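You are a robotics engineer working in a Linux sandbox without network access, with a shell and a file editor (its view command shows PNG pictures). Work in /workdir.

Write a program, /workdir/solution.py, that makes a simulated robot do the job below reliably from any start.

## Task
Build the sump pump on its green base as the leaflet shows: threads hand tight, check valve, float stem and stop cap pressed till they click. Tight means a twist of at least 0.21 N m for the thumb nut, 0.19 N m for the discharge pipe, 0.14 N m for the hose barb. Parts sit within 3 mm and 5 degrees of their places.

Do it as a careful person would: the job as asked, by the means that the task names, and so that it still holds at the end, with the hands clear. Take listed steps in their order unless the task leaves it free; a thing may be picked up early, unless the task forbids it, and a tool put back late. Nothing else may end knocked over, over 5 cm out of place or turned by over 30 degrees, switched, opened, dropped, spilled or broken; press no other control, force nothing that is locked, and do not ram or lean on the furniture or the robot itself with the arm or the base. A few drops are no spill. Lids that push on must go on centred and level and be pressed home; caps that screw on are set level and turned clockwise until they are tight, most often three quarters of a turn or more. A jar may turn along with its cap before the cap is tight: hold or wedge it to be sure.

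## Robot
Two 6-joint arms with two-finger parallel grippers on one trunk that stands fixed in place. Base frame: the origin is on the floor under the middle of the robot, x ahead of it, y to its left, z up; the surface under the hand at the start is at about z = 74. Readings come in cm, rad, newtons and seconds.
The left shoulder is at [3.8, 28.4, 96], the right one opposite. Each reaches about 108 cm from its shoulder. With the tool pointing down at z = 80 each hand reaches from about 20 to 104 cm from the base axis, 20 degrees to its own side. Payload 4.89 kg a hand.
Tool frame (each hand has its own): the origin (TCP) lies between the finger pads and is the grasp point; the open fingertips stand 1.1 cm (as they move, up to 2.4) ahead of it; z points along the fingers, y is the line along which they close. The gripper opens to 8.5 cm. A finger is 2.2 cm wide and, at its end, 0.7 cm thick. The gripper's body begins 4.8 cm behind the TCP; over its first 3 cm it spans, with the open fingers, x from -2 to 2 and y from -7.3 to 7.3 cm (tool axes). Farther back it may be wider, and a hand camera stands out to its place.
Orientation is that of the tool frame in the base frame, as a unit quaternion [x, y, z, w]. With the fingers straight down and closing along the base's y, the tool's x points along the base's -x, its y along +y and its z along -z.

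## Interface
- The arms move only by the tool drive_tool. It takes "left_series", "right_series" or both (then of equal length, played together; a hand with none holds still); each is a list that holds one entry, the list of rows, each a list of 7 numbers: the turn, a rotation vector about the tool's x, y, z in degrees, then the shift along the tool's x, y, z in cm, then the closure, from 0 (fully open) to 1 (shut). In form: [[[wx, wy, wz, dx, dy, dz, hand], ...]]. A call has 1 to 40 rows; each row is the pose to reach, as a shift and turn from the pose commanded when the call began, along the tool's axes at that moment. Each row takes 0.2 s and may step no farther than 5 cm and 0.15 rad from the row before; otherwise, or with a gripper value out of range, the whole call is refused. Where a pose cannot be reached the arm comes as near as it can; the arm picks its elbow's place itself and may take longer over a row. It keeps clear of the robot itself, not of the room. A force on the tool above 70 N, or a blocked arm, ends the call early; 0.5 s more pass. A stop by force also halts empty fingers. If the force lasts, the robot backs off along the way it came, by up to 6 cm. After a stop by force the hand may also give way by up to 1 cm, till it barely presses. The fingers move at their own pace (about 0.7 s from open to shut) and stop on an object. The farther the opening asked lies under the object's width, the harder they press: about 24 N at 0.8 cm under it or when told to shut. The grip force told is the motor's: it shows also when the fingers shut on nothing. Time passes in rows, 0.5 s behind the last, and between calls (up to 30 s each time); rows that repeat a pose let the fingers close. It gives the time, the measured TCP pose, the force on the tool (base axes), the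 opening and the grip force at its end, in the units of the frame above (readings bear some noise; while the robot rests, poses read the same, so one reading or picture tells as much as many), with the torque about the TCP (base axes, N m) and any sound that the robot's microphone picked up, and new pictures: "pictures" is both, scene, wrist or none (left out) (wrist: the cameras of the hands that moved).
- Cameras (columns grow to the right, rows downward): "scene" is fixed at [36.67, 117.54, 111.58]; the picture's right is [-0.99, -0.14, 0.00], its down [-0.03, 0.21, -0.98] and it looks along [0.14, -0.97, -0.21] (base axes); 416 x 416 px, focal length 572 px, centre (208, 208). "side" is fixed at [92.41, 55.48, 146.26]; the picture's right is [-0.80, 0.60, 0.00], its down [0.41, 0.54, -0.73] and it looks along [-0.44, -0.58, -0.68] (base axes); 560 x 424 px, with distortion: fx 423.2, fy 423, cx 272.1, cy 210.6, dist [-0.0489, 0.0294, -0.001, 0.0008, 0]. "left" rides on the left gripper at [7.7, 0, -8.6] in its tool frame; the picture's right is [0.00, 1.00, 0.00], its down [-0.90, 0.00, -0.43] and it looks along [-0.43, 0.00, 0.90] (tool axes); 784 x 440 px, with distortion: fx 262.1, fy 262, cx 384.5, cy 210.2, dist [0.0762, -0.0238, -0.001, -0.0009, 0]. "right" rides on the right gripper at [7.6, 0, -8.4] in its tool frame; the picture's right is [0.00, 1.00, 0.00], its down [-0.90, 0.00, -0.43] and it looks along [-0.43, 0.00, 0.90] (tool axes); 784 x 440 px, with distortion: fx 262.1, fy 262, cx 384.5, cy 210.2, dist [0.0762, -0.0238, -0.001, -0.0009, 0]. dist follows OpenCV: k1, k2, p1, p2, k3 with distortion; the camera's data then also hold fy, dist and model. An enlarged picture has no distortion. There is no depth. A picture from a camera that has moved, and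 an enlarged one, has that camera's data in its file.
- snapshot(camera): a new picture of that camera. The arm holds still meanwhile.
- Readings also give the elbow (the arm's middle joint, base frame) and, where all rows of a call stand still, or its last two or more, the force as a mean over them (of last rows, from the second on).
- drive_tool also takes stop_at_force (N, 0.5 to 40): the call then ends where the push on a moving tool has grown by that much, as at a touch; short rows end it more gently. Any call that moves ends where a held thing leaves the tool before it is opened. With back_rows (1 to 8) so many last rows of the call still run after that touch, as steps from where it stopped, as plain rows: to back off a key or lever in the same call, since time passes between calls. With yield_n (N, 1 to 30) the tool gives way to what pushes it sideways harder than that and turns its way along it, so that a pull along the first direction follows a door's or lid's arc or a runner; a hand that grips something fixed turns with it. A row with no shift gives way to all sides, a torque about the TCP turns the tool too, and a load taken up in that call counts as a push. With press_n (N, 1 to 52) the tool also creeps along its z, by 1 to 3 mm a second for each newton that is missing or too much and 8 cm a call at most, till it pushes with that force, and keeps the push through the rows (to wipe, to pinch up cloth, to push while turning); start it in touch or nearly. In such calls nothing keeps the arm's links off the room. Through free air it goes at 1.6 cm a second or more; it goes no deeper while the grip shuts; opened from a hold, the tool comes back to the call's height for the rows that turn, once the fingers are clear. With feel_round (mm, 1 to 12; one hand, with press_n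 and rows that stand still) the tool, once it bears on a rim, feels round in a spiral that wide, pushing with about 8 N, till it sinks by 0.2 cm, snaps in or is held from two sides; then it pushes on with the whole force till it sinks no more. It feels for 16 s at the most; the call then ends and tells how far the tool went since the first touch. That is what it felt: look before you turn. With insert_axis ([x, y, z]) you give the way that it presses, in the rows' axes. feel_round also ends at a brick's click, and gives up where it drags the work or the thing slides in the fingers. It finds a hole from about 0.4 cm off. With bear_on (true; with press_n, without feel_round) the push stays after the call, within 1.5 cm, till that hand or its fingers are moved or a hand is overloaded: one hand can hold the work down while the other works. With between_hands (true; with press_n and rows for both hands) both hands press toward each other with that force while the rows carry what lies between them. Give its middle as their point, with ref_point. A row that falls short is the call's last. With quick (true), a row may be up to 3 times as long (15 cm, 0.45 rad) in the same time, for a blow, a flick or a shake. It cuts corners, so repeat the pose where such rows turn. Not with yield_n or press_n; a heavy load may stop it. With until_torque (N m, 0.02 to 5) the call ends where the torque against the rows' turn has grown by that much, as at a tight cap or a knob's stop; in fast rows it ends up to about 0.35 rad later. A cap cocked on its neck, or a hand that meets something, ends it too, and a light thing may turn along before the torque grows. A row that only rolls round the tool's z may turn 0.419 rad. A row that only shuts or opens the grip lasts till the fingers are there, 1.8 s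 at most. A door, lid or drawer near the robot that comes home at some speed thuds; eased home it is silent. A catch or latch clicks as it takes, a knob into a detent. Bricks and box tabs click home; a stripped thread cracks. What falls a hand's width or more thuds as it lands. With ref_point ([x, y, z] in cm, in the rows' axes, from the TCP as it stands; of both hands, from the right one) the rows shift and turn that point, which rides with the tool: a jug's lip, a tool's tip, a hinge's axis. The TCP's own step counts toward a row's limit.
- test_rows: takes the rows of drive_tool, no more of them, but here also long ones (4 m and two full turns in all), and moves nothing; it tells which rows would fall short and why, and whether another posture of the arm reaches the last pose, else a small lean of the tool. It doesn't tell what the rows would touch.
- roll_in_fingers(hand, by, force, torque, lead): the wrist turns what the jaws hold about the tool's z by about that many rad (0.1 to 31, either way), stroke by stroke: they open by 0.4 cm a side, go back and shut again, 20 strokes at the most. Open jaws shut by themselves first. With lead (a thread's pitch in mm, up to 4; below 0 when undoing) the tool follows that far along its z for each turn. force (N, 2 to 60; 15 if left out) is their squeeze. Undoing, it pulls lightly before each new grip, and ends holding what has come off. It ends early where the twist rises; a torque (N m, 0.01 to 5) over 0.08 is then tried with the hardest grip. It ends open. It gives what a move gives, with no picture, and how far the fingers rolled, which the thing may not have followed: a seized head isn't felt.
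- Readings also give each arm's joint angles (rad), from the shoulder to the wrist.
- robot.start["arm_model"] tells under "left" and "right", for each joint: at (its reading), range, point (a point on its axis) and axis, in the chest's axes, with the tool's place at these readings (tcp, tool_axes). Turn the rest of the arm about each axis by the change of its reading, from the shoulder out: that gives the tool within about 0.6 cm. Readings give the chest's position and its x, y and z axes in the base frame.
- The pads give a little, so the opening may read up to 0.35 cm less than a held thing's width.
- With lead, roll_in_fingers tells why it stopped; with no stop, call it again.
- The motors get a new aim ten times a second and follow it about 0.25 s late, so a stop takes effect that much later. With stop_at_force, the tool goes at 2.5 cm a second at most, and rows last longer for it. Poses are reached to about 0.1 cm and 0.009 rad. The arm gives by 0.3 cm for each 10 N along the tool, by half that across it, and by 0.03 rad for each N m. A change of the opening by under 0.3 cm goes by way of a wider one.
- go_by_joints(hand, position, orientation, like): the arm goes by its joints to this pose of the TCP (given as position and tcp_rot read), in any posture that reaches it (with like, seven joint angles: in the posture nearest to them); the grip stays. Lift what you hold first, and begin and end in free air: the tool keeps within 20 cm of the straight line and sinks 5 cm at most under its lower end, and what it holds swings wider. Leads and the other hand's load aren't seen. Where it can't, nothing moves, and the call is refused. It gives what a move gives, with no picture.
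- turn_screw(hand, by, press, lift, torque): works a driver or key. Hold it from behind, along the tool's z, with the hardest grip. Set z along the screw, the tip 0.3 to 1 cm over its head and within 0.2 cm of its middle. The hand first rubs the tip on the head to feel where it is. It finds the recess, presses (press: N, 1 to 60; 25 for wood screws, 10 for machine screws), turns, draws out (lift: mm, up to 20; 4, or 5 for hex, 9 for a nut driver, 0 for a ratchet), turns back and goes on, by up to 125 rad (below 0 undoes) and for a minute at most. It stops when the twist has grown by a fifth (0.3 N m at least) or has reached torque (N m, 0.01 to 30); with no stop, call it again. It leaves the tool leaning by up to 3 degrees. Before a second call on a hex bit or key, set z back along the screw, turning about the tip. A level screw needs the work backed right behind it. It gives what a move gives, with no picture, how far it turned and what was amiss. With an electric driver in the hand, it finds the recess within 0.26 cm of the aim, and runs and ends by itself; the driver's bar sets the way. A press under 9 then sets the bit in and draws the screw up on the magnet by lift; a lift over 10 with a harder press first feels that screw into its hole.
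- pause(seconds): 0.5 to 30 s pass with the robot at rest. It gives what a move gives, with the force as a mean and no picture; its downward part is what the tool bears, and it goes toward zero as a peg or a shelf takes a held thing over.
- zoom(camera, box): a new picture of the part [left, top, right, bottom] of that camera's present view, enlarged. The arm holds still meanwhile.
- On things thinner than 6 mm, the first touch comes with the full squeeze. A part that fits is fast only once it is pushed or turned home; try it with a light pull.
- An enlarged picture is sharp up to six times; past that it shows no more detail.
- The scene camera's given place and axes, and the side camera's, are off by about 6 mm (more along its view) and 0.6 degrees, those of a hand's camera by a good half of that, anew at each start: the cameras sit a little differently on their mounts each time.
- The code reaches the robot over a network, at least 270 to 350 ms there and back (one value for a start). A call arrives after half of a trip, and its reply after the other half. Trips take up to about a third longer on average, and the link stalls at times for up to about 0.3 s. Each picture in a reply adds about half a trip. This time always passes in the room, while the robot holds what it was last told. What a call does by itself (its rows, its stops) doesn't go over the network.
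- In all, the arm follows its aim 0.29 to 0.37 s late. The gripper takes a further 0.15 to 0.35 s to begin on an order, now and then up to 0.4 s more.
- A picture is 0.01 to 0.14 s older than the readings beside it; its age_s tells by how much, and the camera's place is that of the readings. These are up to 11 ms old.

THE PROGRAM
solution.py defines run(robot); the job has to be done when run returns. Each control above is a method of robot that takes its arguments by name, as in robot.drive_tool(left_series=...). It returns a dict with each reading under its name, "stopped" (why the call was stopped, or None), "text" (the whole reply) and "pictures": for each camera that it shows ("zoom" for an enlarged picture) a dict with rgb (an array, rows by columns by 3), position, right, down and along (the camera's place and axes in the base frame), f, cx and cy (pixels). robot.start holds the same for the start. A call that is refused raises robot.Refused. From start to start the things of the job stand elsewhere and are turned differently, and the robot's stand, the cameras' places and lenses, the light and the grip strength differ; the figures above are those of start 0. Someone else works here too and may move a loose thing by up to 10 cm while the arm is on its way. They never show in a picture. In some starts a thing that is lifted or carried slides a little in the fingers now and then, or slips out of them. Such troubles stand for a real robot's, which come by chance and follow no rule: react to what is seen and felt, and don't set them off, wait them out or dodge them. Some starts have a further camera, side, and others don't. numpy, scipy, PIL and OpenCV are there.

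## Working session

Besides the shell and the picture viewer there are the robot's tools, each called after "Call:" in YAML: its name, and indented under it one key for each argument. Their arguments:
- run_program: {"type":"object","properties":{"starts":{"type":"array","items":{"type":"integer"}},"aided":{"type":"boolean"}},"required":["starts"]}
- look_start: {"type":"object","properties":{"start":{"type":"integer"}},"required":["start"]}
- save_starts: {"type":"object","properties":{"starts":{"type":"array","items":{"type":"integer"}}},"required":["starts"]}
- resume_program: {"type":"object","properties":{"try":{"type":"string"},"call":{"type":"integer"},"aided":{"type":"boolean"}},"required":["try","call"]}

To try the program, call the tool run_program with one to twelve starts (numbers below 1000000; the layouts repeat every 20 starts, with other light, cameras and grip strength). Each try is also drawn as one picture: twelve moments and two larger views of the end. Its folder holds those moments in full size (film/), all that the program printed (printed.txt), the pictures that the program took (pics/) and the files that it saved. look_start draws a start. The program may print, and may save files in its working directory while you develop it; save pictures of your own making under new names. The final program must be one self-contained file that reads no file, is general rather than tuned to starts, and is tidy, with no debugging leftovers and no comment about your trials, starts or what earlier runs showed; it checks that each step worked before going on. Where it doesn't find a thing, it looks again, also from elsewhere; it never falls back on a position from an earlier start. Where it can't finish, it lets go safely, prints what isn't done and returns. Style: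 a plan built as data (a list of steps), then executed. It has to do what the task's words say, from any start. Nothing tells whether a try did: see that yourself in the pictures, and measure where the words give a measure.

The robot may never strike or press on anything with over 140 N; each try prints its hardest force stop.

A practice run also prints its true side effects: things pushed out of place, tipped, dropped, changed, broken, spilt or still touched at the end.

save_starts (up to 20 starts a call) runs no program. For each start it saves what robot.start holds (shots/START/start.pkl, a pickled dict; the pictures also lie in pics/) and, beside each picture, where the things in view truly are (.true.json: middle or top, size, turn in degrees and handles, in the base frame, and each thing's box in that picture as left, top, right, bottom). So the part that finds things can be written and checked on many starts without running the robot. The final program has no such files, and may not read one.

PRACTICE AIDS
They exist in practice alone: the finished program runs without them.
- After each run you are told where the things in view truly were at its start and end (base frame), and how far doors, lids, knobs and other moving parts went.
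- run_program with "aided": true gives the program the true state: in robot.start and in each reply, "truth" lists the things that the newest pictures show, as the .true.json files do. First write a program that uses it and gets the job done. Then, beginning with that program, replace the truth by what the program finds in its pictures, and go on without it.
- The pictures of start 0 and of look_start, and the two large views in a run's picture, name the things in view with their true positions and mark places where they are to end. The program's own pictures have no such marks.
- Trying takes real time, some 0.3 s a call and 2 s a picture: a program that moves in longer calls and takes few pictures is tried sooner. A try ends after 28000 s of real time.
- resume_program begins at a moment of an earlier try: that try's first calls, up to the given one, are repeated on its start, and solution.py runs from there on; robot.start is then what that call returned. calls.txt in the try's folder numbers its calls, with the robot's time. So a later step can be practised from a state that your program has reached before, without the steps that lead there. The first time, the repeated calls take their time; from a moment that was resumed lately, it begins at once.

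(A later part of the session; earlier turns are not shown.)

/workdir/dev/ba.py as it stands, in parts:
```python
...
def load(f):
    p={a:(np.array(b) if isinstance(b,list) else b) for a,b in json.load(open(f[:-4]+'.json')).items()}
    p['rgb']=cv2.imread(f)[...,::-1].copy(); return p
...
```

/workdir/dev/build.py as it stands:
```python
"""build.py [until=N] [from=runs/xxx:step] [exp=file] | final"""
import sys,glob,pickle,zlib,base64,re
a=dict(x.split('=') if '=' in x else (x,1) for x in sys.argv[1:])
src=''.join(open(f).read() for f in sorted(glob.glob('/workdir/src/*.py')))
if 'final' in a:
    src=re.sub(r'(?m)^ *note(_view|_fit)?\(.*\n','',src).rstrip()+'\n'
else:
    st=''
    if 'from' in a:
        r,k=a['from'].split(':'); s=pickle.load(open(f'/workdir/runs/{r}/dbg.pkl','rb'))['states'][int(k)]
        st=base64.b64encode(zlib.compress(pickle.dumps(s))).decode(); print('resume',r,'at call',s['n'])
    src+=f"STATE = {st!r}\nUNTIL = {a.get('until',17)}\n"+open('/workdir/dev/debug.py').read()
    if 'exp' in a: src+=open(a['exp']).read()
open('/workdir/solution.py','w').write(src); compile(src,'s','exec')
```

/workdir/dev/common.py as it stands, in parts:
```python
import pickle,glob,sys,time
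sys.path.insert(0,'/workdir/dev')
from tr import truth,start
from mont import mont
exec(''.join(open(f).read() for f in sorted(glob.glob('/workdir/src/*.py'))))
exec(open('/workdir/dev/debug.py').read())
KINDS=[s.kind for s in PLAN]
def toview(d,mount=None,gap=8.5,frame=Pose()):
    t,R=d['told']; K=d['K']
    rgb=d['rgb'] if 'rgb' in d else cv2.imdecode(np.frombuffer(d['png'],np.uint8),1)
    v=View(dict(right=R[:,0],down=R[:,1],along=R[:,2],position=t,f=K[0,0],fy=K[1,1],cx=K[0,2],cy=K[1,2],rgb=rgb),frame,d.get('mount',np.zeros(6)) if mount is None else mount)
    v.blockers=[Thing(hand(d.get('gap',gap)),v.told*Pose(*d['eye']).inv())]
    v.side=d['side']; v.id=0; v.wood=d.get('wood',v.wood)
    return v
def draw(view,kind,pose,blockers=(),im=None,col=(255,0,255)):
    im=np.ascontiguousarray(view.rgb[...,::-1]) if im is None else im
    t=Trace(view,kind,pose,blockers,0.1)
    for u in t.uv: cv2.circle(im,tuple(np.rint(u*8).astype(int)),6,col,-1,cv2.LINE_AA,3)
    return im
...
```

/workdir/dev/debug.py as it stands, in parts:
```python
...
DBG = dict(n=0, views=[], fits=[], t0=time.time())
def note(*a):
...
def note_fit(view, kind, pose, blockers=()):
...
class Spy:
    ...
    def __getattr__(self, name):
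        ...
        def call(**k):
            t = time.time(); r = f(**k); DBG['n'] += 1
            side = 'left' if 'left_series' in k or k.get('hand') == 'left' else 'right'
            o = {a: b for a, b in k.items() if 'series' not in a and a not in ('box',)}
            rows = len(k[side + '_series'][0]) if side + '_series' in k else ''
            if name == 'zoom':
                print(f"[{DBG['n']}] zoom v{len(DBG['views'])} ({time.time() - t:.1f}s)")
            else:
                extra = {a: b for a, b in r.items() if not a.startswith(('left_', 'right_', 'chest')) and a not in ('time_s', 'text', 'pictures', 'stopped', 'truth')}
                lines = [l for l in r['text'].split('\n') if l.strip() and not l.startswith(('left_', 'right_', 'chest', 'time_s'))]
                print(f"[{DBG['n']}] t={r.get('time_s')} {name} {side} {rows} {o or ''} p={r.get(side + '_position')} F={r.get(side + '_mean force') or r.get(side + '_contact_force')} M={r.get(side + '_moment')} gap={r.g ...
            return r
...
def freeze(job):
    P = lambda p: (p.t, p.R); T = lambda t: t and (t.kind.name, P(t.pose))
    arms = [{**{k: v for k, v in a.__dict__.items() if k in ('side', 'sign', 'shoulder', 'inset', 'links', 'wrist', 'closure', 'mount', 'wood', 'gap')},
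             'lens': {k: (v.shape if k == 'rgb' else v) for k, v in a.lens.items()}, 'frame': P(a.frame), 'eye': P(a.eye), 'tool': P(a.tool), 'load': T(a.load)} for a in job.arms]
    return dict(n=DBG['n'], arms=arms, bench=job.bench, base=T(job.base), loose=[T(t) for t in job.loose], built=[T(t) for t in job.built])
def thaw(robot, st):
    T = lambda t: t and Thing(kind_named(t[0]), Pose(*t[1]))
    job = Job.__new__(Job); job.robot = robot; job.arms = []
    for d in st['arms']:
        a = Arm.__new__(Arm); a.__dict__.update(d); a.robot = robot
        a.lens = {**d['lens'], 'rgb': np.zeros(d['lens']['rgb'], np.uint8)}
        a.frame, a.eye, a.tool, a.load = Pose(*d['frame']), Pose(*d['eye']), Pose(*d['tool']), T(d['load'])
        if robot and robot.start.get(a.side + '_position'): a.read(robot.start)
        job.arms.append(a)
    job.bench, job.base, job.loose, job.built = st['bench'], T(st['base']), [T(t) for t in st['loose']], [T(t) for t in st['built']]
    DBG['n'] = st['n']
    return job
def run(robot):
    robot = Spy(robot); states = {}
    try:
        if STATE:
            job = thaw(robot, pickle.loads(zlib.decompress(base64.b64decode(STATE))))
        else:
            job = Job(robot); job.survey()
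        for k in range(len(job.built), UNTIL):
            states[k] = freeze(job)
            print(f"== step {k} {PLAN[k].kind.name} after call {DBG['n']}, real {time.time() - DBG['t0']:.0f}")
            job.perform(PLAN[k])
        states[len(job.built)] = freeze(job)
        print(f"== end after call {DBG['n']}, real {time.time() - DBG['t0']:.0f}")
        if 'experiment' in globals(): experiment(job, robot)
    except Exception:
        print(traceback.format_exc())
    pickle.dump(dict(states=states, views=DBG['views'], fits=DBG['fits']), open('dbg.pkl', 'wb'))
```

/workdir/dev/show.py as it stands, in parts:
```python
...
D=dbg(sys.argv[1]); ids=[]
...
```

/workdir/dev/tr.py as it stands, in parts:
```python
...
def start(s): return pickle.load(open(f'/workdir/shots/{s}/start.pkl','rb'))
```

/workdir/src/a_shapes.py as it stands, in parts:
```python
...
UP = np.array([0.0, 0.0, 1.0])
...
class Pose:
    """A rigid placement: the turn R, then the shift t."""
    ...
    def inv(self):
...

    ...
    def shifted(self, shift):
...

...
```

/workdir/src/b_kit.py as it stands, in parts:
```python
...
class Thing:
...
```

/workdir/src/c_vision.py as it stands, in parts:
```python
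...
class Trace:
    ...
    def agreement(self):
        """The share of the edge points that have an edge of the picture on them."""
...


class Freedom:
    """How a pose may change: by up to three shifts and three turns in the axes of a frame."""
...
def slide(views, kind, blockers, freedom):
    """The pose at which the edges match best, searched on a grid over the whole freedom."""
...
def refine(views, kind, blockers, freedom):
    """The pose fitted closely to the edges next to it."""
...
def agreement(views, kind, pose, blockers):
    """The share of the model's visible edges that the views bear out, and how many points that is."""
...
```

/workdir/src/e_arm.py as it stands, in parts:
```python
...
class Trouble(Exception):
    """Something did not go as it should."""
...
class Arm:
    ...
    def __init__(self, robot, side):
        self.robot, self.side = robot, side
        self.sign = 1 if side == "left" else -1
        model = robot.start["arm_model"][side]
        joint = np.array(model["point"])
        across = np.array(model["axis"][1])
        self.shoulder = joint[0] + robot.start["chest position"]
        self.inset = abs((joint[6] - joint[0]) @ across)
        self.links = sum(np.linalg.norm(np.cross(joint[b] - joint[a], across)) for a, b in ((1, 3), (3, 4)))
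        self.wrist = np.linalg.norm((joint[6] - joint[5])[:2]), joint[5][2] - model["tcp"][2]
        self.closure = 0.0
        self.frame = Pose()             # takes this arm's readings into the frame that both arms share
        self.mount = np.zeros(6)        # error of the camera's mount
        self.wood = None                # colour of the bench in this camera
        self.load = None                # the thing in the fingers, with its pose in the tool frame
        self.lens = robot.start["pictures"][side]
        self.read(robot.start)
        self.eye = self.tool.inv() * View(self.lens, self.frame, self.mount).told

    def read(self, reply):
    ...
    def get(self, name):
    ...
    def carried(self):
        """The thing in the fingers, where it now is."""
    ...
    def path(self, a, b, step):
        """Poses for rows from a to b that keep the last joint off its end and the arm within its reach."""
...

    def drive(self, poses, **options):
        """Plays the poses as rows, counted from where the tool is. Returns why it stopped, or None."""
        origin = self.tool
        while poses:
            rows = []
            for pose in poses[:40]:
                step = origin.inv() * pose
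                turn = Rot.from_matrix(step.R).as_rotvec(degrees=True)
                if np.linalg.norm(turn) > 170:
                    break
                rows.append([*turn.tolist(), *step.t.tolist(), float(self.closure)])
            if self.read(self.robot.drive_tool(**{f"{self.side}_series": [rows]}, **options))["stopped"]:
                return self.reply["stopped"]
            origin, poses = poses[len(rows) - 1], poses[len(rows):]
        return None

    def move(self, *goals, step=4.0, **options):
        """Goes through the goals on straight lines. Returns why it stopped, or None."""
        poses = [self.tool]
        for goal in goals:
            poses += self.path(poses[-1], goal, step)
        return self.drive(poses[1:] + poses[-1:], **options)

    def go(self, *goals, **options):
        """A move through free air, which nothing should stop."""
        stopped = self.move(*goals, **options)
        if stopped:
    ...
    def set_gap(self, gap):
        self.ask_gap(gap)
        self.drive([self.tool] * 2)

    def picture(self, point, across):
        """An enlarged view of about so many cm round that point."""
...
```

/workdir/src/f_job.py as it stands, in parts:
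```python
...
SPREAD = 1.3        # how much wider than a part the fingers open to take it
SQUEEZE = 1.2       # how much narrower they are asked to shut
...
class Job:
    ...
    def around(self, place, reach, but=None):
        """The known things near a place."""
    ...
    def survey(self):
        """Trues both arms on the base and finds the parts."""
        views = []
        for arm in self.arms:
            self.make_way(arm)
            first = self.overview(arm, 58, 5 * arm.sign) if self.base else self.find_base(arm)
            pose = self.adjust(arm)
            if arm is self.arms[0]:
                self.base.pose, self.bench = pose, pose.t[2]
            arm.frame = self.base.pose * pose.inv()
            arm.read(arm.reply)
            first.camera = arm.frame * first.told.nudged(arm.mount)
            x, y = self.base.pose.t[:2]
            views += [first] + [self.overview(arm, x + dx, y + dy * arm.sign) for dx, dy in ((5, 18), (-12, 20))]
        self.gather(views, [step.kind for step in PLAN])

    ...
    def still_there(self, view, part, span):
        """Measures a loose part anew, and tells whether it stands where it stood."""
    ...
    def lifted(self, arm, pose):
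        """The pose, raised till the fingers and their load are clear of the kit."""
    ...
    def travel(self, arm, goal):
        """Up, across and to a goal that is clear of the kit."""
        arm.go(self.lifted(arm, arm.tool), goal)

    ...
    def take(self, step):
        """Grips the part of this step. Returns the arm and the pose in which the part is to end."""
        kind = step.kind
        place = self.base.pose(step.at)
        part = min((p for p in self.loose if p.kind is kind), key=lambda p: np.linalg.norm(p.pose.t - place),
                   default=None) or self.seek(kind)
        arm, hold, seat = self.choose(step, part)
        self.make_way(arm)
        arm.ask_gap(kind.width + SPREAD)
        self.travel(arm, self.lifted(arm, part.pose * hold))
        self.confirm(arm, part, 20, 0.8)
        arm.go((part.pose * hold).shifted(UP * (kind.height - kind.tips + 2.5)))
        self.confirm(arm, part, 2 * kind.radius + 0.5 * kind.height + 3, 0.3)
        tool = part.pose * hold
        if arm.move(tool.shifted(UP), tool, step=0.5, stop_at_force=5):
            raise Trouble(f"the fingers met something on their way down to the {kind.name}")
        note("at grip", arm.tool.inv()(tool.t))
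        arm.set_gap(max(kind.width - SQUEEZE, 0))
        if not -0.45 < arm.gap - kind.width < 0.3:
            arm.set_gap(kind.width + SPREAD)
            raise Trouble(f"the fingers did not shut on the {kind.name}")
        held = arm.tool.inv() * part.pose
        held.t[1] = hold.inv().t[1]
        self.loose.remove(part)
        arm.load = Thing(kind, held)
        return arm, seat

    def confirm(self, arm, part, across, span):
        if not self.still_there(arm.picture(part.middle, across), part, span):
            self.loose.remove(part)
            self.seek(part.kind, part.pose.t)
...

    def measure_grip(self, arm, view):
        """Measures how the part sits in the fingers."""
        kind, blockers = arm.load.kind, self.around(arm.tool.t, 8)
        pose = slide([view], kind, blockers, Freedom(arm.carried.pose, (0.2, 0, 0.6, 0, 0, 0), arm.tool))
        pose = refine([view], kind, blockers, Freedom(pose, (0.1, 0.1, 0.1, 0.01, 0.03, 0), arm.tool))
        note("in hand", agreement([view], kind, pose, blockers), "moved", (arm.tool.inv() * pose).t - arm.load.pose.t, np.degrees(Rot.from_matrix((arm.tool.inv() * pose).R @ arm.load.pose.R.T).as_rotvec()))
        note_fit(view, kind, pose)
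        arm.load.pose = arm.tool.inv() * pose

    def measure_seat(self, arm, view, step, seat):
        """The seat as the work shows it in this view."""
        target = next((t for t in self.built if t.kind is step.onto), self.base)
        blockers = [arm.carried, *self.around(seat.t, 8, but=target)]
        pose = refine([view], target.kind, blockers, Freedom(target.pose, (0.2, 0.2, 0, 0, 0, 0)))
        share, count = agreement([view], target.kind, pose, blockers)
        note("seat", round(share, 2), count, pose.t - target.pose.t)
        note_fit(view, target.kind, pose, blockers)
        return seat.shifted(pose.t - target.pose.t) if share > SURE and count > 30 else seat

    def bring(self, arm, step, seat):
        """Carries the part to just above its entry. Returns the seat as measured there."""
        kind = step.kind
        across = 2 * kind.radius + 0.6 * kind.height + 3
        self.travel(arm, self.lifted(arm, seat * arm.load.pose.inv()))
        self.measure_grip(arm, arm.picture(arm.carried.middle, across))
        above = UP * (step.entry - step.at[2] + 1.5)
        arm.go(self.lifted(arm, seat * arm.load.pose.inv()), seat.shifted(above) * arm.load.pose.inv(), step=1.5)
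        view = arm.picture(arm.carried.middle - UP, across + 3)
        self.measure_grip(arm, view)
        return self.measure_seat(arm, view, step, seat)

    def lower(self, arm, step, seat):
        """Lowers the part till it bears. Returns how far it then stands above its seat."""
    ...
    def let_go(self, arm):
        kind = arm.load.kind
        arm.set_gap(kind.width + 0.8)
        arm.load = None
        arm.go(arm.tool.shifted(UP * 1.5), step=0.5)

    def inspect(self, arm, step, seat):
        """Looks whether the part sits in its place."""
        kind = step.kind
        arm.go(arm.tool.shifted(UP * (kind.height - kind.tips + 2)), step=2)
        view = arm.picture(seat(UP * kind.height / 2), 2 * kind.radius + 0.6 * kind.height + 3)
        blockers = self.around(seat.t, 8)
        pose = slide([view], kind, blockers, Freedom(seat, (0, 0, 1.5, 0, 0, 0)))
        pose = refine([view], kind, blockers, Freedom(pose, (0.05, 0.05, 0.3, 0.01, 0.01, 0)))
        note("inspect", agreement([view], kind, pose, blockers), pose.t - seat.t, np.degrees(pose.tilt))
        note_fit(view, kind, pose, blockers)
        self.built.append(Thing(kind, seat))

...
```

```bash
cd /workdir; python3 dev/build.py until=8
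```

```text
(no output)
```

Call:
run_program:
  starts: [0]

```text
start 0: the program ran to its end; ended at 239 s after 104 calls; force stops 0; side effects: none; picture: runs/013_start0/film.png
truly, at the start (base frame, cm): thrust bush middle [67.7, 16.4, 74.4], turned -15.0 degrees; impeller middle [49.4, 16.8, 78.2], turned -104.0 degrees; inlet plate middle [63.1, 27.2, 75.3], turned -83.0 degrees; intake screen middle [48.6, 27.2, 75.4], turned -88.0 degrees; seal plate middle [77.2, 20.9, 75.4], turned -3.0 degrees; shaft seal middle [79.6, 5.6, 74.6], turned 17.0 degrees; pump motor middle [49.9, -13.0, 79.0], turned 177.0 degrees; pump yoke middle [46.2, 1.5, 74.5], turned -8.0 degrees; float spacer middle [54.3, -5.4, 75.5], turned -157.0 degrees; float middle [45.0, -26.3, 76.5], turned 81.0 degrees; thumb nut middle [54.6, 4.5, 74.7], turned -58.0 degrees; thumb nut middle [79.2, -0.7, 74.7], turned 118.0 degrees; discharge pipe middle [60.1, -19.5, 78.2], turned -71.0 degrees; check valve middle [53.0, -22.6, 77.0], turned -70.0 degrees; hose barb middle [76.0, -17.5, 76.5], turned 3.0 degrees; float stem middle [73.1, -25.0, 82.3], turned -74.0 degrees
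truly, at the end (base frame, cm): thrust bush middle [67.5, 0.5, 75.8], turned -44.0 degrees; impeller middle [67.5, 0.5, 80.4], turned -119.0 degrees; inlet plate middle [67.5, 0.6, 78.8], turned -113.0 degrees; intake screen middle [67.4, 0.6, 80.2], turned -107.0 degrees; seal plate middle [70.4, 19.3, 75.4], turned -2.0 degrees; shaft seal middle [79.6, 5.6, 74.6], turned 17.0 degrees; pump motor middle [49.9, -13.0, 79.0], turned 177.0 degrees; pump yoke middle [46.2, 1.5, 74.5], turned -8.0 degrees; float spacer middle [54.3, -5.4, 75.5], turned -157.0 degrees; float middle [45.0, -26.3, 76.5], turned 81.0 degrees; thumb nut middle [54.6, 4.5, 74.7], turned -58.0 degrees; thumb nut middle [79.2, -0.7, 74.7], turned 118.0 degrees; discharge pipe middle [60.1, -19.5, 78.2], turned -71.0 degrees; check valve middle [53.0, -22.6, 77.0], turned -70.0 degrees; hose barb middle [76.0, -17.5, 76.5], turned 3.0 degrees; float stem middle [73.1, -25.0, 82.3], turned -74.0 degrees
.37] F=[0.3, 0.7, 0.2] M=[-0.01, 0.0, 0.0] gap=1.22/0.1  {"left joints allow a turn about the tool's z of": [3.316, -2.618]} ["left joints allow a turn about the tool's z of: [3.316, -2.618]"] (1.3s)
[96] t=225.6 drive_tool left 3  p=[67.54, 4.96, 87.21] F=[0.4, 0.2, 0.7] M=[0.0, 0.05, -0.03] gap=1.22/0.1  {"left joints allow a turn about the tool's z of": [3.316, -2.618]} ["left joints allow a turn about the tool's z of: [3.316, -2.618]"] (1.3s)
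[97] zoom v33 (1.4s)
    inspect (0.85, 438.0) [-0.06  0.11  0.04] 0.23
== step 4 seal plate after call 97, real 299
    choose left 0.39 take -15.0 leave -45.0 lean 0.0 slack 18.5 17.6
[98] t=229.2 drive_tool left 9  p=[77.18, 21.46, 97.84] F=[0.2, 0.7, -0.4] M=[-0.01, -0.01, 0.06] gap=5.34/0.1  {"left joints allow a turn about the tool's z of": [2.793, -3.142]} ["left joints allow a turn about the tool's z of: [2.793, -3.142]"] (2.4s)
[99] zoom v34 (1.5s)
    look seal plate 0.79 [ 0.03 -0.16  0.  ]
[100] t=231.9 drive_tool left 6  p=[77.23, 20.78, 81.29] F=[0.4, 0.0, -0.6] M=[-0.01, 0.01, -0.01] gap=5.34/0.0  {"left joints allow a turn about the tool's z of": [2.793, -3.142]} ["left joints allow a turn about the tool's z of: [2.793, -3.142]"] (1.7s)
[101] zoom v35 (1.3s)
    look seal plate 0.74 [ 0.02 -0.05  0.  ]
[102] t=235.2 drive_tool left 9 {'stop_at_force': 5} p=[77.28, 20.86, 77.58] F=[-0.3, 0.4, 0.4] M=[-0.05, 0.0, 0.0] gap=5.34/0.0  {"left joints allow a turn about the tool's z of": [2.793, -3.142]} ["left joints allow a turn about the tool's z of: [2.793, -3.142]"] (2.7s)
    at grip [ 0.11  0.08 -0.03]
[103] t=237.0 drive_tool left 2  p=[77.28, 20.85, 77.59] F=[-0.15, -0.01, 0.16] M=[-0.01, 0.03, -0.03] gap=2.82/0.1  {"left joints allow a turn about the tool's z of": [2.793, -3.142]} ["left joints allow a turn about the tool's z of: [2.793, -3.142]"] (1.3s)
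[104] t=238.7 drive_tool left 2  p=[77.28, 20.86, 77.59] F=[0.2, 0.2, -0.26] M=[0.01, 0.0, 0.0] gap=5.3/0.1  {"left joints allow a turn about the tool's z of": [2.793, -3.142]} ["left joints allow a turn about the tool's z of: [2.793, -3.142]"] (1.2s)
Traceback (most recent call last):
  File "solution.py", line 1066, in run
    job.perform(PLAN[k])
    ~~~~~~~~~~~^^^^^^^^^
  File "solution.py", line 999, in perform
    arm, seat = self.take(step)
                ~~~~~~~~~^^^^^^
  File "solution.py", line 922, in take
    raise Trouble(f"the fingers did not shut on the {kind.name}")
<run_path>.Trouble: the fingers did not shut on the seal plate
```

```bash
cd /workdir; sed -i "s/if not a.startswith(('left_', 'right_', 'chest'))/if not a.startswith(('left', 'right', 'chest'))/; s/not l.startswith(('left_', 'right_', 'chest', 'time_s'))/not l.startswith(('left', 'right', 'chest', 'time_s'))/" dev/debug.py; sed -E 's/\{"(left|right) joints.*"\] //' runs/013_start0/printed.txt | grep -v zoom | cut -c1-190; python3 dev/show.py 013 14-28 5 0.55
```

```text
[1] t=2.5 drive_tool right 8  p=[45.09, -52.38, 109.86] F=[0.7, 0.5, -0.5] M=[0.0, -0.02, 0.03] gap=8.52/0.0  (1.9s)
[2] t=6.4 drive_tool left 15  p=[57.87, 5.09, 110.03] F=[0.0, -0.1, 0.6] M=[0.05, 0.0, 0.0] gap=8.51/0.0  (2.9s)
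    base 0.73 [67.79  0.53 74.  ]
[4] t=9.6 drive_tool left 5  p=[67.77, 0.28, 99.16] F=[-0.4, -0.8, 0.2] M=[0.0, 0.01, -0.01] gap=8.51/0.0  (2.3s)
[6] t=13.9 drive_tool left 14  p=[62.53, 0.79, 98.1] F=[-0.1, -0.5, 0.1] M=[0.0, -0.01, 0.01] gap=8.51/0.1  (2.7s)
[8] t=17.1 drive_tool left 9  p=[71.67, 4.22, 98.36] F=[-0.1, -0.2, -0.3] M=[-0.01, 0.02, 0.02] gap=8.51/0.1  (1.9s)
[10] t=20.1 drive_tool left 8  p=[67.66, 0.5, 98.93] F=[0.7, -0.6, 0.9] M=[-0.02, 0.01, 0.02] gap=8.51/0.1  (2.0s)
    calibrated [67.42  0.59 73.82] 0.33 [-0.31 -0.01  0.04  0.   -0.   -0.01] (0.78, 5391.0)
[12] t=28.4 drive_tool left 24  p=[72.23, 17.34, 108.94] F=[-0.4, 0.4, 0.3] M=[0.02, 0.05, -0.01] gap=8.51/0.0  (5.6s)
[13] t=29.9 drive_tool left 3  p=[72.73, 18.69, 109.93] F=[0.1, -0.1, 0.1] M=[-0.04, 0.01, -0.02] gap=8.51/0.2  (1.6s)
[15] t=32.8 drive_tool left 7  p=[55.34, 20.75, 109.8] F=[-0.2, -0.4, -0.4] M=[-0.01, 0.02, -0.01] gap=8.51/0.1  (1.7s)
[17] t=37.2 drive_tool left 15  p=[45.01, 52.09, 109.72] F=[0.2, -0.3, 0.0] M=[-0.02, 0.03, 0.01] gap=8.51/0.1  (2.9s)
[18] t=41.3 drive_tool right 15  p=[57.83, -4.82, 109.89] F=[1.4, 0.4, -0.1] M=[-0.01, -0.02, 0.0] gap=8.52/0.0  (3.2s)
[20] t=43.7 drive_tool right 5  p=[67.29, 0.5, 98.96] F=[0.1, -0.9, -0.7] M=[-0.02, 0.04, 0.01] gap=8.52/0.0  (1.5s)
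[22] t=48.0 drive_tool right 14  p=[62.22, 0.77, 98.03] F=[-1.0, -0.1, 0.0] M=[-0.02, 0.01, 0.01] gap=8.52/0.0  (2.5s)
[24] t=51.3 drive_tool right 9  p=[71.23, -3.33, 98.12] F=[-0.7, 0.8, -0.6] M=[0.01, 0.01, -0.06] gap=8.52/0.0  (2.5s)
[26] t=54.3 drive_tool right 8  p=[67.38, 0.7, 98.91] F=[-0.1, -0.8, -0.9] M=[0.0, -0.01, -0.01] gap=8.52/0.0  (2.1s)
    calibrated [67.59  0.57 73.87] -0.22 [-0.18 -0.22 -1.02 -0.   -0.01  0.  ] (0.75, 5265.0)
[28] t=62.6 drive_tool right 24  p=[72.12, -16.14, 108.89] F=[-0.3, 0.0, -0.2] M=[0.0, 0.01, 0.02] gap=8.52/0.1  (4.8s)
[29] t=64.1 drive_tool right 3  p=[72.41, -17.51, 109.69] F=[-0.1, -0.2, -0.5] M=[-0.01, -0.01, 0.04] gap=8.52/0.0  (1.5s)
[31] t=67.0 drive_tool right 7  p=[55.21, -19.45, 110.02] F=[0.2, 0.4, 0.3] M=[0.0, 0.0, -0.02] gap=8.52/0.1  (1.7s)
    found float 0.71 [ 45.18 -26.46  73.82]
    found inlet plate 0.68 [62.93 27.35 73.82]
    found pump motor 0.68 [ 49.98 -13.02  73.82]
    found seal plate 0.64 [77.15 21.17 73.82]
    found thrust bush 0.64 [67.62 16.6  73.82]
    found hose barb 0.6 [ 76.17 -17.47  73.82]
    found thumb nut 0.59 [54.58  4.52 73.82]
    found check valve 0.59 [ 53.11 -22.56  73.82]
    found pump yoke 0.59 [46.23  1.47 73.82]
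    found thumb nut 0.58 [79.27 -0.55 73.82]
    found float stem 0.57 [ 73.26 -24.98  74.62]
    found intake screen 0.57 [48.43 27.24 73.82]
    found float spacer 0.55 [54.25 -5.36 73.82]
    found shaft seal 0.54 [79.57  5.83 73.82]
    found impeller 0.54 [49.3  16.85 73.82]
    found discharge pipe 0.52 [ 60.29 -19.47  73.82]
    found stop cap 0.47 [ 62.99 -27.05  73.82]
== step 0 thrust bush after call 32, real 133
    choose left 2.48 take 60.0 leave 30.0 lean 0.0 slack 26.2 18.6
[33] t=101.4 drive_tool right 15  p=[44.97, -51.94, 110.18] F=[0.9, -0.1, -0.3] M=[0.0, 0.02, 0.04] gap=8.52/0.0  (15.5s)
[34] t=105.8 drive_tool left 13  p=[67.28, 16.25, 97.79] F=[0.5, 0.1, -0.1] M=[-0.04, 0.05, -0.03] gap=4.51/0.1  (3.0s)
    look thrust bush 0.74 [ 0.01 -0.08  0.  ]
[36] t=108.5 drive_tool left 6  p=[67.55, 16.34, 79.47] F=[-0.3, -0.7, 0.6] M=[0.0, 0.01, 0.0] gap=4.51/0.0  (1.3s)
    look thrust bush 0.9 [0.04 0.06 0.  ]
[38] t=111.6 drive_tool left 8 {'stop_at_force': 5} p=[67.79, 16.8, 76.37] F=[0.4, -0.1, 0.3] M=[0.02, -0.01, 0.04] gap=4.51/0.2  (1.5s)
    at grip [ 0.24 -0.01  0.02]
[39] t=113.5 drive_tool left 2  p=[67.8, 16.79, 76.38] F=[0.31, -0.08, -0.02] M=[0.04, 0.02, 0.01] gap=3.06/23.7  (1.3s)
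[40] t=116.9 drive_tool left 12  p=[67.75, 0.56, 98.06] F=[0.4, 0.0, -1.0] M=[0.01, 0.01, -0.03] gap=3.06/23.9  (3.6s)
    in hand (0.94, 275.0) moved [ 0.03  0.11 -0.02] [ 0.21  1.52 -0.  ]
[42] t=121.3 drive_tool left 14  p=[67.54, 0.73, 80.84] F=[-0.2, 0.7, 0.8] M=[-0.04, -0.01, 0.0] gap=3.06/24.0  (4.0s)
    in hand (0.93, 203.0) moved [-0.02  0.02 -0.01] [ 0.03 -0.13 -0.  ]
    seat 0.95 1442 [0.07 0.03 0.  ]
[44] t=124.1 drive_tool left 6  p=[67.7, 0.57, 79.77] F=[0.0, -0.2, -0.4] M=[0.03, -0.03, -0.02] gap=3.06/24.0  (2.7s)
    over [-0.02 -0.04  2.02]
[45] t=127.2 drive_tool left 11 {'stop_at_force': 6} p=[67.76, 0.6, 77.78] F=[0.3, 0.9, 0.3] M=[0.01, -0.01, -0.01] gap=3.06/24.2 STOP stopped in row 11 (left hand): the force on the tool ch
    lowered [ 0.03 -0.    0.03]
[46] t=128.9 drive_tool left 2  p=[67.76, 0.6, 77.78] F=[-0.09, 0.25, -0.14] M=[-0.03, 0.01, -0.02] gap=4.05/0.1  (1.7s)
[47] t=130.7 drive_tool left 4  p=[67.8, 0.57, 79.34] F=[-0.5, -0.7, -0.4] M=[-0.03, 0.0, 0.0] gap=4.05/0.1  (1.4s)
[48] t=132.2 drive_tool left 3  p=[67.84, 0.55, 81.83] F=[-0.9, 0.0, 0.2] M=[-0.01, 0.04, 0.03] gap=4.05/0.0  (1.1s)
    inspect (1.0, 224.0) [ 0.07 -0.01 -0.1 ] 1.07
== step 1 impeller after call 49, real 182
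    choose left 1.4 take -30.0 leave -45.0 lean 0.0 slack 42.4 17.8
[50] t=137.1 drive_tool left 14  p=[49.28, 16.89, 97.95] F=[0.1, -0.6, 0.0] M=[0.03, -0.02, 0.01] gap=2.32/0.1  (3.6s)
    look impeller 0.74 [0.03 0.04 0.  ]
[52] t=139.4 drive_tool left 4  p=[49.15, 16.92, 87.2] F=[0.3, -0.7, 0.3] M=[-0.01, 0.01, 0.02] gap=2.32/0.1  (1.5s)
    look impeller 0.75 [ 0.   -0.01  0.  ]
[54] t=143.7 drive_tool left 14 {'stop_at_force': 5} p=[49.6, 16.94, 80.72] F=[0.4, 0.4, -1.2] M=[0.02, 0.02, -0.03] gap=2.32/0.0  (2.5s)
    at grip [ 0.21 -0.18 -0.12]
[55] t=145.4 drive_tool left 2  p=[49.61, 16.94, 80.73] F=[0.11, -0.06, 0.07] M=[-0.01, -0.01, 0.0] gap=0.98/23.6  (1.6s)
[56] t=149.2 drive_tool left 14  p=[67.52, 0.58, 102.09] F=[-0.1, 0.1, 0.2] M=[-0.02, 0.04, -0.01] gap=0.98/23.2  (4.3s)
    in hand (0.73, 261.0) moved [ 0.03 -0.04 -0.1 ] [0.42 0.53 0.  ]
[58] t=153.5 drive_tool left 13  p=[67.54, 0.27, 86.56] F=[-0.1, 0.5, -1.3] M=[-0.03, 0.01, 0.01] gap=0.98/23.8  (4.1s)
    in hand (0.76, 234.0) moved [ 0.03  0.01 -0.1 ] [ 0.09 -0.54 -0.  ]
    seat 0.69 931 [ 0.02 -0.04  0.  ]
[60] t=156.5 drive_tool left 7  p=[67.56, 0.26, 85.22] F=[-0.8, 0.3, 0.0] M=[-0.02, -0.03, -0.03] gap=0.98/23.4  (2.6s)
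    over [-0.03 -0.13  2.49]
[61] t=159.7 drive_tool left 12 {'stop_at_force': 6} p=[67.62, 0.38, 82.95] F=[-0.4, -0.2, 0.6] M=[0.01, -0.03, 0.01] gap=0.98/23.9 STOP stopped in row 12 (left hand): the force on the tool 
    lowered [0.02 0.04 0.22]
[62] t=161.4 drive_tool left 2  p=[67.62, 0.38, 82.95] F=[0.18, -0.13, 0.04] M=[0.0, 0.02, 0.01] gap=1.84/0.1  (2.7s)
[63] t=163.2 drive_tool left 4  p=[67.5, 0.49, 84.39] F=[0.1, -0.7, 0.1] M=[0.01, -0.02, 0.01] gap=1.84/0.0  (1.4s)
[64] t=164.9 drive_tool left 4  p=[67.68, 0.43, 90.34] F=[1.5, 0.2, 0.4] M=[-0.01, 0.02, -0.01] gap=1.84/0.1  (1.3s)
    inspect (0.84, 358.0) [-0.    0.05  0.16] 0.11
== step 2 inlet plate after call 65, real 221
    choose left 1.95 take -0.0 leave -30.0 lean 0.0 slack 34.1 18.2
[66] t=168.6 drive_tool left 10  p=[62.75, 27.2, 97.72] F=[-0.2, -1.1, 0.0] M=[-0.01, 0.01, 0.01] gap=5.68/0.1  (2.3s)
    look inlet plate 0.88 [ 0.06 -0.07  0.  ]
[68] t=171.3 drive_tool left 6  p=[63.02, 27.59, 81.01] F=[0.1, -0.8, -0.6] M=[0.0, 0.01, -0.01] gap=5.68/0.0  (1.9s)
    look inlet plate 0.76 [ 0.07 -0.02  0.  ]
[70] t=174.7 drive_tool left 9 {'stop_at_force': 5} p=[63.1, 27.03, 77.63] F=[-0.4, -0.4, 0.3] M=[0.0, -0.01, 0.0] gap=5.68/0.0  (2.0s)
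    at grip [0.05 0.23 0.18]
[71] t=176.6 drive_tool left 2  p=[63.09, 27.04, 77.66] F=[-0.42, -0.09, 0.41] M=[0.01, -0.01, 0.01] gap=4.38/24.1  (1.8s)
[72] t=180.4 drive_tool left 14  p=[67.66, 0.47, 98.92] F=[0.2, 0.1, -0.7] M=[-0.03, -0.02, -0.01] gap=4.38/23.8  (4.4s)
    in hand (0.86, 708.0) moved [ 0.07  0.03 -0.06] [0.09 0.   0.  ]
[74] t=184.5 drive_tool left 13  p=[67.15, 0.72, 83.11] F=[-0.5, -0.4, -1.2] M=[-0.02, -0.03, 0.01] gap=4.38/24.1  (4.0s)
    in hand (0.8, 567.0) moved [ 0.02 -0.04 -0.01] [-0.1   0.06  0.  ]
    seat 0.65 498 [ 0.   -0.04  0.  ]
[76] t=187.2 drive_tool left 5  p=[67.65, 0.37, 82.5] F=[0.0, -0.4, -0.9] M=[0.02, 0.04, 0.02] gap=4.38/23.7  (2.2s)
    over [ 0.09 -0.14  1.31]
[77] t=189.7 drive_tool left 8 {'stop_at_force': 6} p=[67.61, 0.56, 81.25] F=[-0.9, 0.5, 0.5] M=[-0.06, 0.03, -0.03] gap=4.38/23.6 STOP stopped in row 8 (left hand): the force on the tool ch
    lowered [0.06 0.03 0.06]
[78] t=191.4 drive_tool left 2  p=[67.61, 0.56, 81.25] F=[-0.16, 0.09, -0.14] M=[-0.03, 0.0, 0.03] gap=5.21/0.0  (2.4s)
[79] t=193.2 drive_tool left 4  p=[67.58, 0.69, 82.67] F=[-0.3, -0.4, -0.8] M=[0.04, -0.01, -0.06] gap=5.21/0.0  (1.5s)
[80] t=194.7 drive_tool left 3  p=[67.69, 0.56, 85.78] F=[0.1, -0.5, 0.5] M=[0.0, -0.01, 0.01] gap=5.21/0.0  (0.9s)
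    inspect (0.82, 873.0) [0.07 0.07 0.03] 0.17
== step 3 intake screen after call 81, real 258
    choose left 0.08 take 15.0 leave 0.0 lean 0.0 slack 50.6 20.3
[82] t=199.6 drive_tool left 14  p=[47.17, 31.27, 97.64] F=[0.3, -0.2, 0.2] M=[0.02, 0.01, 0.02] gap=1.69/0.1  (3.5s)
    look intake screen 0.61 [0.12 0.06 0.  ]
[84] t=202.2 drive_tool left 6  p=[47.66, 31.71, 81.71] F=[0.1, 0.1, -0.3] M=[-0.01, 0.01, 0.0] gap=1.69/0.1  (1.4s)
    look intake screen 0.63 [ 0.06 -0.02  0.  ]
[86] t=205.6 drive_tool left 9 {'stop_at_force': 5} p=[47.19, 31.48, 77.94] F=[-0.7, -0.4, -0.4] M=[0.0, -0.01, 0.01] gap=1.69/0.0  (2.1s)
    at grip [-0.28 -0.02 -0.04]
[87] t=207.3 drive_tool left 2  p=[47.19, 31.49, 77.94] F=[-0.06, -0.07, -0.12] M=[0.02, 0.05, -0.04] gap=0.44/21.0  (1.5s)
[88] t=211.4 drive_tool left 16  p=[66.75, 5.02, 99.6] F=[-0.2, 0.6, -0.7] M=[0.03, 0.04, -0.02] gap=0.44/21.3  (5.3s)
    in hand (0.51, 406.0) moved [0.21 0.   0.48] [ 0.09  0.07 -0.  ]
[90] t=215.4 drive_tool left 12  p=[67.67, 4.86, 85.04] F=[0.0, -0.4, -1.0] M=[0.07, -0.03, -0.01] gap=0.44/21.1  (4.7s)
    in hand (0.67, 359.0) moved [ 0.09  0.01 -0.41] [ 0.67 -0.47 -0.  ]
    seat 0.65 571 [ 0.05 -0.01  0.  ]
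[92] t=218.2 drive_tool left 6  p=[67.45, 4.93, 83.93] F=[0.2, 0.2, -0.4] M=[0.03, 0.0, 0.01] gap=0.44/21.3  (3.3s)
    over [-0.05 -0.    1.07]
[93] t=220.6 drive_tool left 7 {'stop_at_force': 6} p=[67.47, 4.97, 82.74] F=[-0.7, 1.0, 1.5] M=[-0.05, 0.0, -0.02] gap=0.44/21.1  (4.3s)
    lowered [-0.    0.04 -0.12]
[94] t=222.3 drive_tool left 2  p=[67.48, 4.97, 82.63] F=[-0.07, -0.21, 0.45] M=[0.0, 0.01, -0.03] gap=1.22/0.0  (2.9s)
[95] t=224.1 drive_tool left 4  p=[67.48, 4.97, 84.37] F=[0.3, 0.7, 0.2] M=[-0.01, 0.0, 0.0] gap=1.22/0.1  (1.3s)
[96] t=225.6 drive_tool left 3  p=[67.54, 4.96, 87.21] F=[0.4, 0.2, 0.7] M=[0.0, 0.05, -0.03] gap=1.22/0.1  (1.3s)
    inspect (0.85, 438.0) [-0.06  0.11  0.04] 0.23
== step 4 seal plate after call 97, real 299
    choose left 0.39 take -15.0 leave -45.0 lean 0.0 slack 18.5 17.6
[98] t=229.2 drive_tool left 9  p=[77.18, 21.46, 97.84] F=[0.2, 0.7, -0.4] M=[-0.01, -0.01, 0.06] gap=5.34/0.1  (2.4s)
    look seal plate 0.79 [ 0.03 -0.16  0.  ]
[100] t=231.9 drive_tool left 6  p=[77.23, 20.78, 81.29] F=[0.4, 0.0, -0.6] M=[-0.01, 0.01, -0.01] gap=5.34/0.0  (1.7s)
    look seal plate 0.74 [ 0.02 -0.05  0.  ]
[102] t=235.2 drive_tool left 9 {'stop_at_force': 5} p=[77.28, 20.86, 77.58] F=[-0.3, 0.4, 0.4] M=[-0.05, 0.0, 0.0] gap=5.34/0.0  (2.7s)
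    at grip [ 0.11  0.08 -0.03]
[103] t=237.0 drive_tool left 2  p=[77.28, 20.85, 77.59] F=[-0.15, -0.01, 0.16] M=[-0.01, 0.03, -0.03] gap=2.82/0.1  (1.3s)
[104] t=238.7 drive_tool left 2  p=[77.28, 20.86, 77.59] F=[0.2, 0.2, -0.26] M=[0.01, 0.0, 0.0] gap=5.3/0.1  (1.2s)
Traceback (most recent call last):
  File "solution.py", line 1066, in run
    job.perform(PLAN[k])
    ~~~~~~~~~~~^^^^^^^^^
  File "solution.py", line 999, in perform
    arm, seat = self.take(step)
                ~~~~~~~~~^^^^^^
  File "solution.py", line 922, in take
    raise Trouble(f"the fingers did not shut on the {kind.name}")
<run_path>.Trouble: the fingers did not shut on the seal plate
```

View /tmp/a.png

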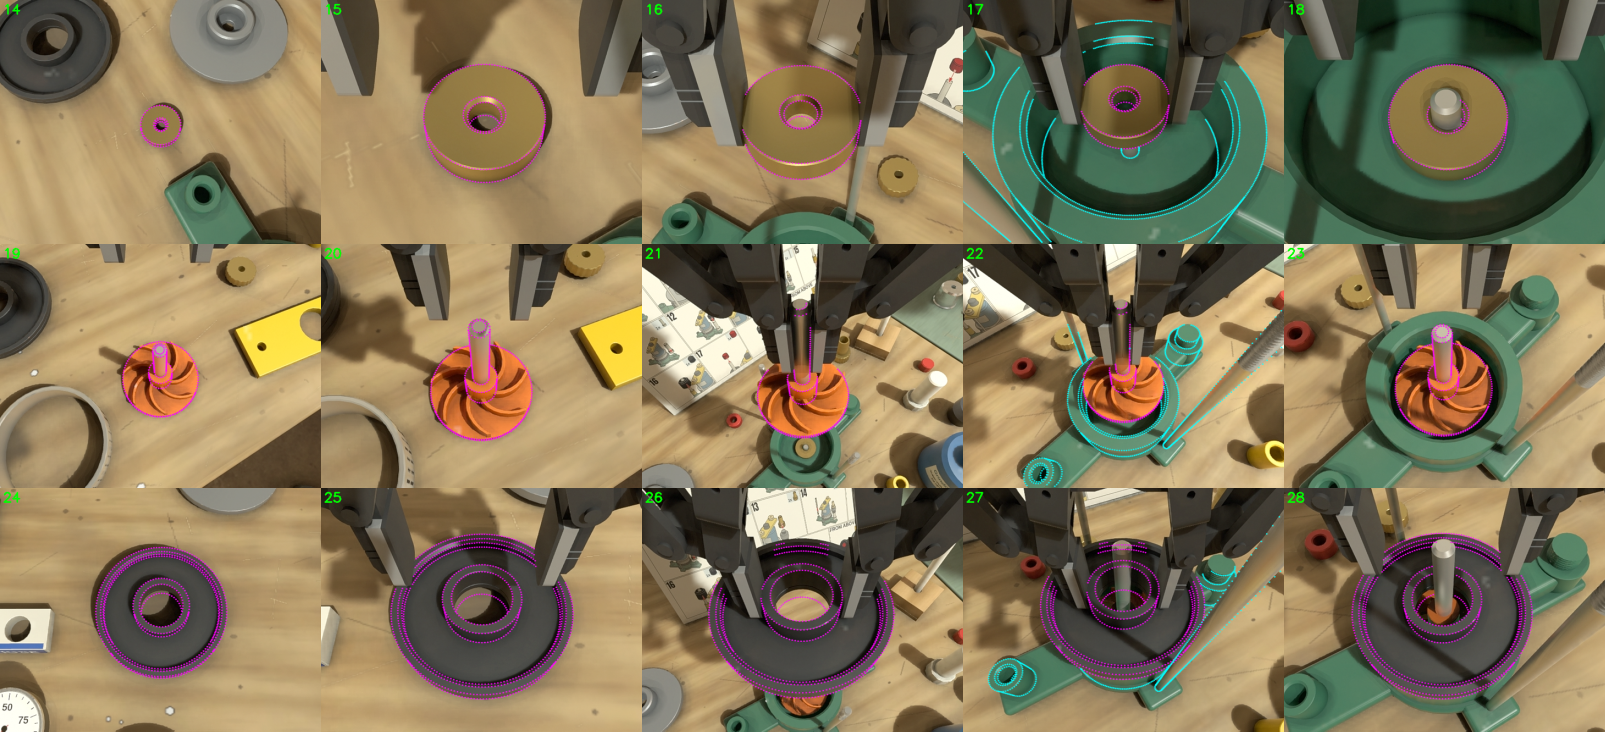

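```bash
cd /workdir; python3 - <<'E'
s=open('src/e_arm.py').read()
s=s.replace('''        self.read(robot.start)
        self.eye''','''        self.read(robot.start)
        self.aim = self.tool            # the pose last commanded, from which rows count
        self.eye''')
i=s.index('    def drive('); j=s.index('    def go(')
s=s[:i]+'''    def drive(self, poses, **options):
        """Plays the poses as rows. Returns why it stopped, or None."""
        while poses:
            rows = []
            for pose in poses[:40]:
                step = self.aim.inv() * pose
                turn = Rot.from_matrix(step.R).as_rotvec(degrees=True)
                if np.linalg.norm(turn) > 170:
                    break
                rows.append([*turn.tolist(), *step.t.tolist(), float(self.closure)])
            stopped = self.read(self.robot.drive_tool(**{f"{self.side}_series": [rows]}, **options))["stopped"]
            self.aim, poses = poses[len(rows) - 1], poses[len(rows):]
            note("err", (self.tool.t - self.aim.t), np.degrees(Rot.from_matrix(self.tool.R @ self.aim.R.T).as_rotvec()))
            if stopped or "press_n" in options or "yield_n" in options:
                self.aim = self.tool
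                return stopped
        return None

    def move(self, *goals, step=4.0, **options):
        """Goes through the goals on straight lines. Returns why it stopped, or None."""
        poses = [self.aim]
        for goal in goals:
            poses += self.path(poses[-1], goal, step)
        return self.drive(poses[1:] + poses[-1:], **options)

'''+s[j:]
s=s.replace("self.drive([self.tool] * 2)","self.drive([self.aim] * 2)")
open('src/e_arm.py','w').write(s)

s=open('src/f_job.py').read()
s=s.replace('''            arm.read(arm.reply)
''','''            arm.tool, arm.aim = arm.frame * arm.tool, arm.frame * arm.aim
''')
s=s.replace("arm.go(self.lifted(arm, arm.tool), goal)","arm.go(self.lifted(arm, arm.aim), goal)")
s=s.replace("arm.go(arm.tool.shifted(","arm.go(arm.aim.shifted(")
s=s.replace('''        note("at grip", arm.tool.inv()(tool.t))
        arm.set_gap(max(kind.width - SQUEEZE, 0))
        if not -0.45 < arm.gap - kind.width < 0.3:
            arm.set_gap(kind.width + SPREAD)
            raise Trouble(f"the fingers did not shut on the {kind.name}")
        held = arm.tool.inv() * part.pose
        held.t[1] = hold.inv().t[1]
        self.loose.remove(part)
        arm.load = Thing(kind, held)
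        return arm, seat
''','''        arm.set_gap(max(kind.width - SQUEEZE, 0))
        if not (-0.45 < arm.gap - kind.width < 0.3 and self.still_there(self.close_look(arm, part), part, 0.3)):
            arm.set_gap(kind.width + SPREAD)
            raise Trouble(f"the fingers did not shut on the {kind.name}")
        self.loose.remove(part)
        arm.load = Thing(kind, arm.tool.inv() * part.pose)
        note("held", arm.load.pose.t - hold.inv().t)
        return arm, seat

    @staticmethod
    def close_look(arm, thing, margin=3):
        return arm.picture(thing.middle, 2 * thing.kind.radius + 0.6 * thing.kind.height + margin)
''')
i=s.index('    def measure_grip'); j=s.index('    def measure_seat')
s=s[:i]+'''    def measure_grip(self, arm, view):
        """Looks whether the part has slid in the fingers, and if so measures how it sits now."""
        kind, blockers = arm.load.kind, self.around(arm.tool.t, 8)
        pose = slide([view], kind, blockers, Freedom(arm.carried.pose, (0.2, 0, 0.6, 0, 0, 0), arm.tool))
        pose = refine([view], kind, blockers, Freedom(pose, (0.1, 0.1, 0.1, 0.01, 0.03, 0), arm.tool))
        before, after = (agreement([view], kind, p, blockers)[0] for p in (arm.carried.pose, pose))
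        note("in hand", before, after, "moved", (arm.tool.inv() * pose).t - arm.load.pose.t, np.degrees(Rot.from_matrix((arm.tool.inv() * pose).R @ arm.load.pose.R.T).as_rotvec()))
        note_fit(view, kind, arm.carried.pose)
        if after > before + 0.15:
            arm.load.pose = arm.tool.inv() * pose
            note_fit(view, kind, pose)

'''+s[j:]
s=s.replace('''        kind = step.kind
        across = 2 * kind.radius + 0.6 * kind.height + 3
        self.travel(arm, self.lifted(arm, seat * arm.load.pose.inv()))
        self.measure_grip(arm, arm.picture(arm.carried.middle, across))
''','''        self.travel(arm, self.lifted(arm, seat * arm.load.pose.inv()))
        self.measure_grip(arm, self.close_look(arm, arm.carried))
''')
s=s.replace("view = arm.picture(arm.carried.middle - UP, across + 3)","view = self.close_look(arm, arm.carried, 7)")
s=s.replace("view = arm.picture(seat(UP * kind.height / 2), 2 * kind.radius + 0.6 * kind.height + 3)","view = self.close_look(arm, Thing(kind, seat))")
s=s.replace('''        arm, seat = self.take(step)
        seat = self.bring(arm, step, seat)
        self.lower(arm, step, seat)
        self.let_go(arm)
        self.inspect(arm, step, seat)
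''','''        for attempt in range(4):
            try:
                arm, seat = self.take(step)
                break
            except Trouble as trouble:
                note("TROUBLE", trouble)
        seat = self.bring(arm, step, seat)
        self.lower(arm, step, seat)
        if step.how != "set":
            return experiment(self, arm, step, seat)
        self.let_go(arm)
        self.inspect(arm, step, seat)
''')
open('src/f_job.py','w').write(s)
s=open('dev/debug.py').read()
s=s.replace("'tool': P(a.tool),","'tool': P(a.tool), 'aim': P(a.aim),").replace("        if robot and robot.start.get","        a.aim = Pose(*d.get('aim', d['tool']))\n        if robot and robot.start.get")
s=s.replace("        if 'experiment' in globals(): experiment(job, robot)\n","")
s=s.replace("print(f\"[{DBG['n']}] t={r.get('time_s')} {name} {side} {rows}","print(f\"[{DBG['n']}] t={r.get('time_s')} {name[:5]} {side[0]} {rows}")
open('dev/debug.py','w').write(s)
E
cat > /tmp/exp.py <<'E'
def experiment(job, arm, step, seat):
    DBG['text']=1
    r=job.robot
    arm.drive([arm.aim]*5, press_n=8)
    note('foot', arm.carried.pose.t-seat.t)
    arm.read(r.roll_in_fingers(hand=arm.side, by=6.28, force=20, torque=0.28, lead=1.0)); arm.aim=arm.tool
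    print(arm.reply['text'])
    note('foot', arm.carried.pose.t-seat.t)
    v=job.close_look(arm, arm.carried)
    pose = slide([v], step.kind, [], Freedom(seat.shifted(UP), (0, 0, 1.5, 0, 0, 0))); note('seen',pose.t-seat.t); note_fit(v,step.kind,pose)
    raise Trouble('end')
E
python3 dev/build.py from=013_start0:4 exp=/tmp/exp.py
```

```text
resume 013_start0 at call 97
```

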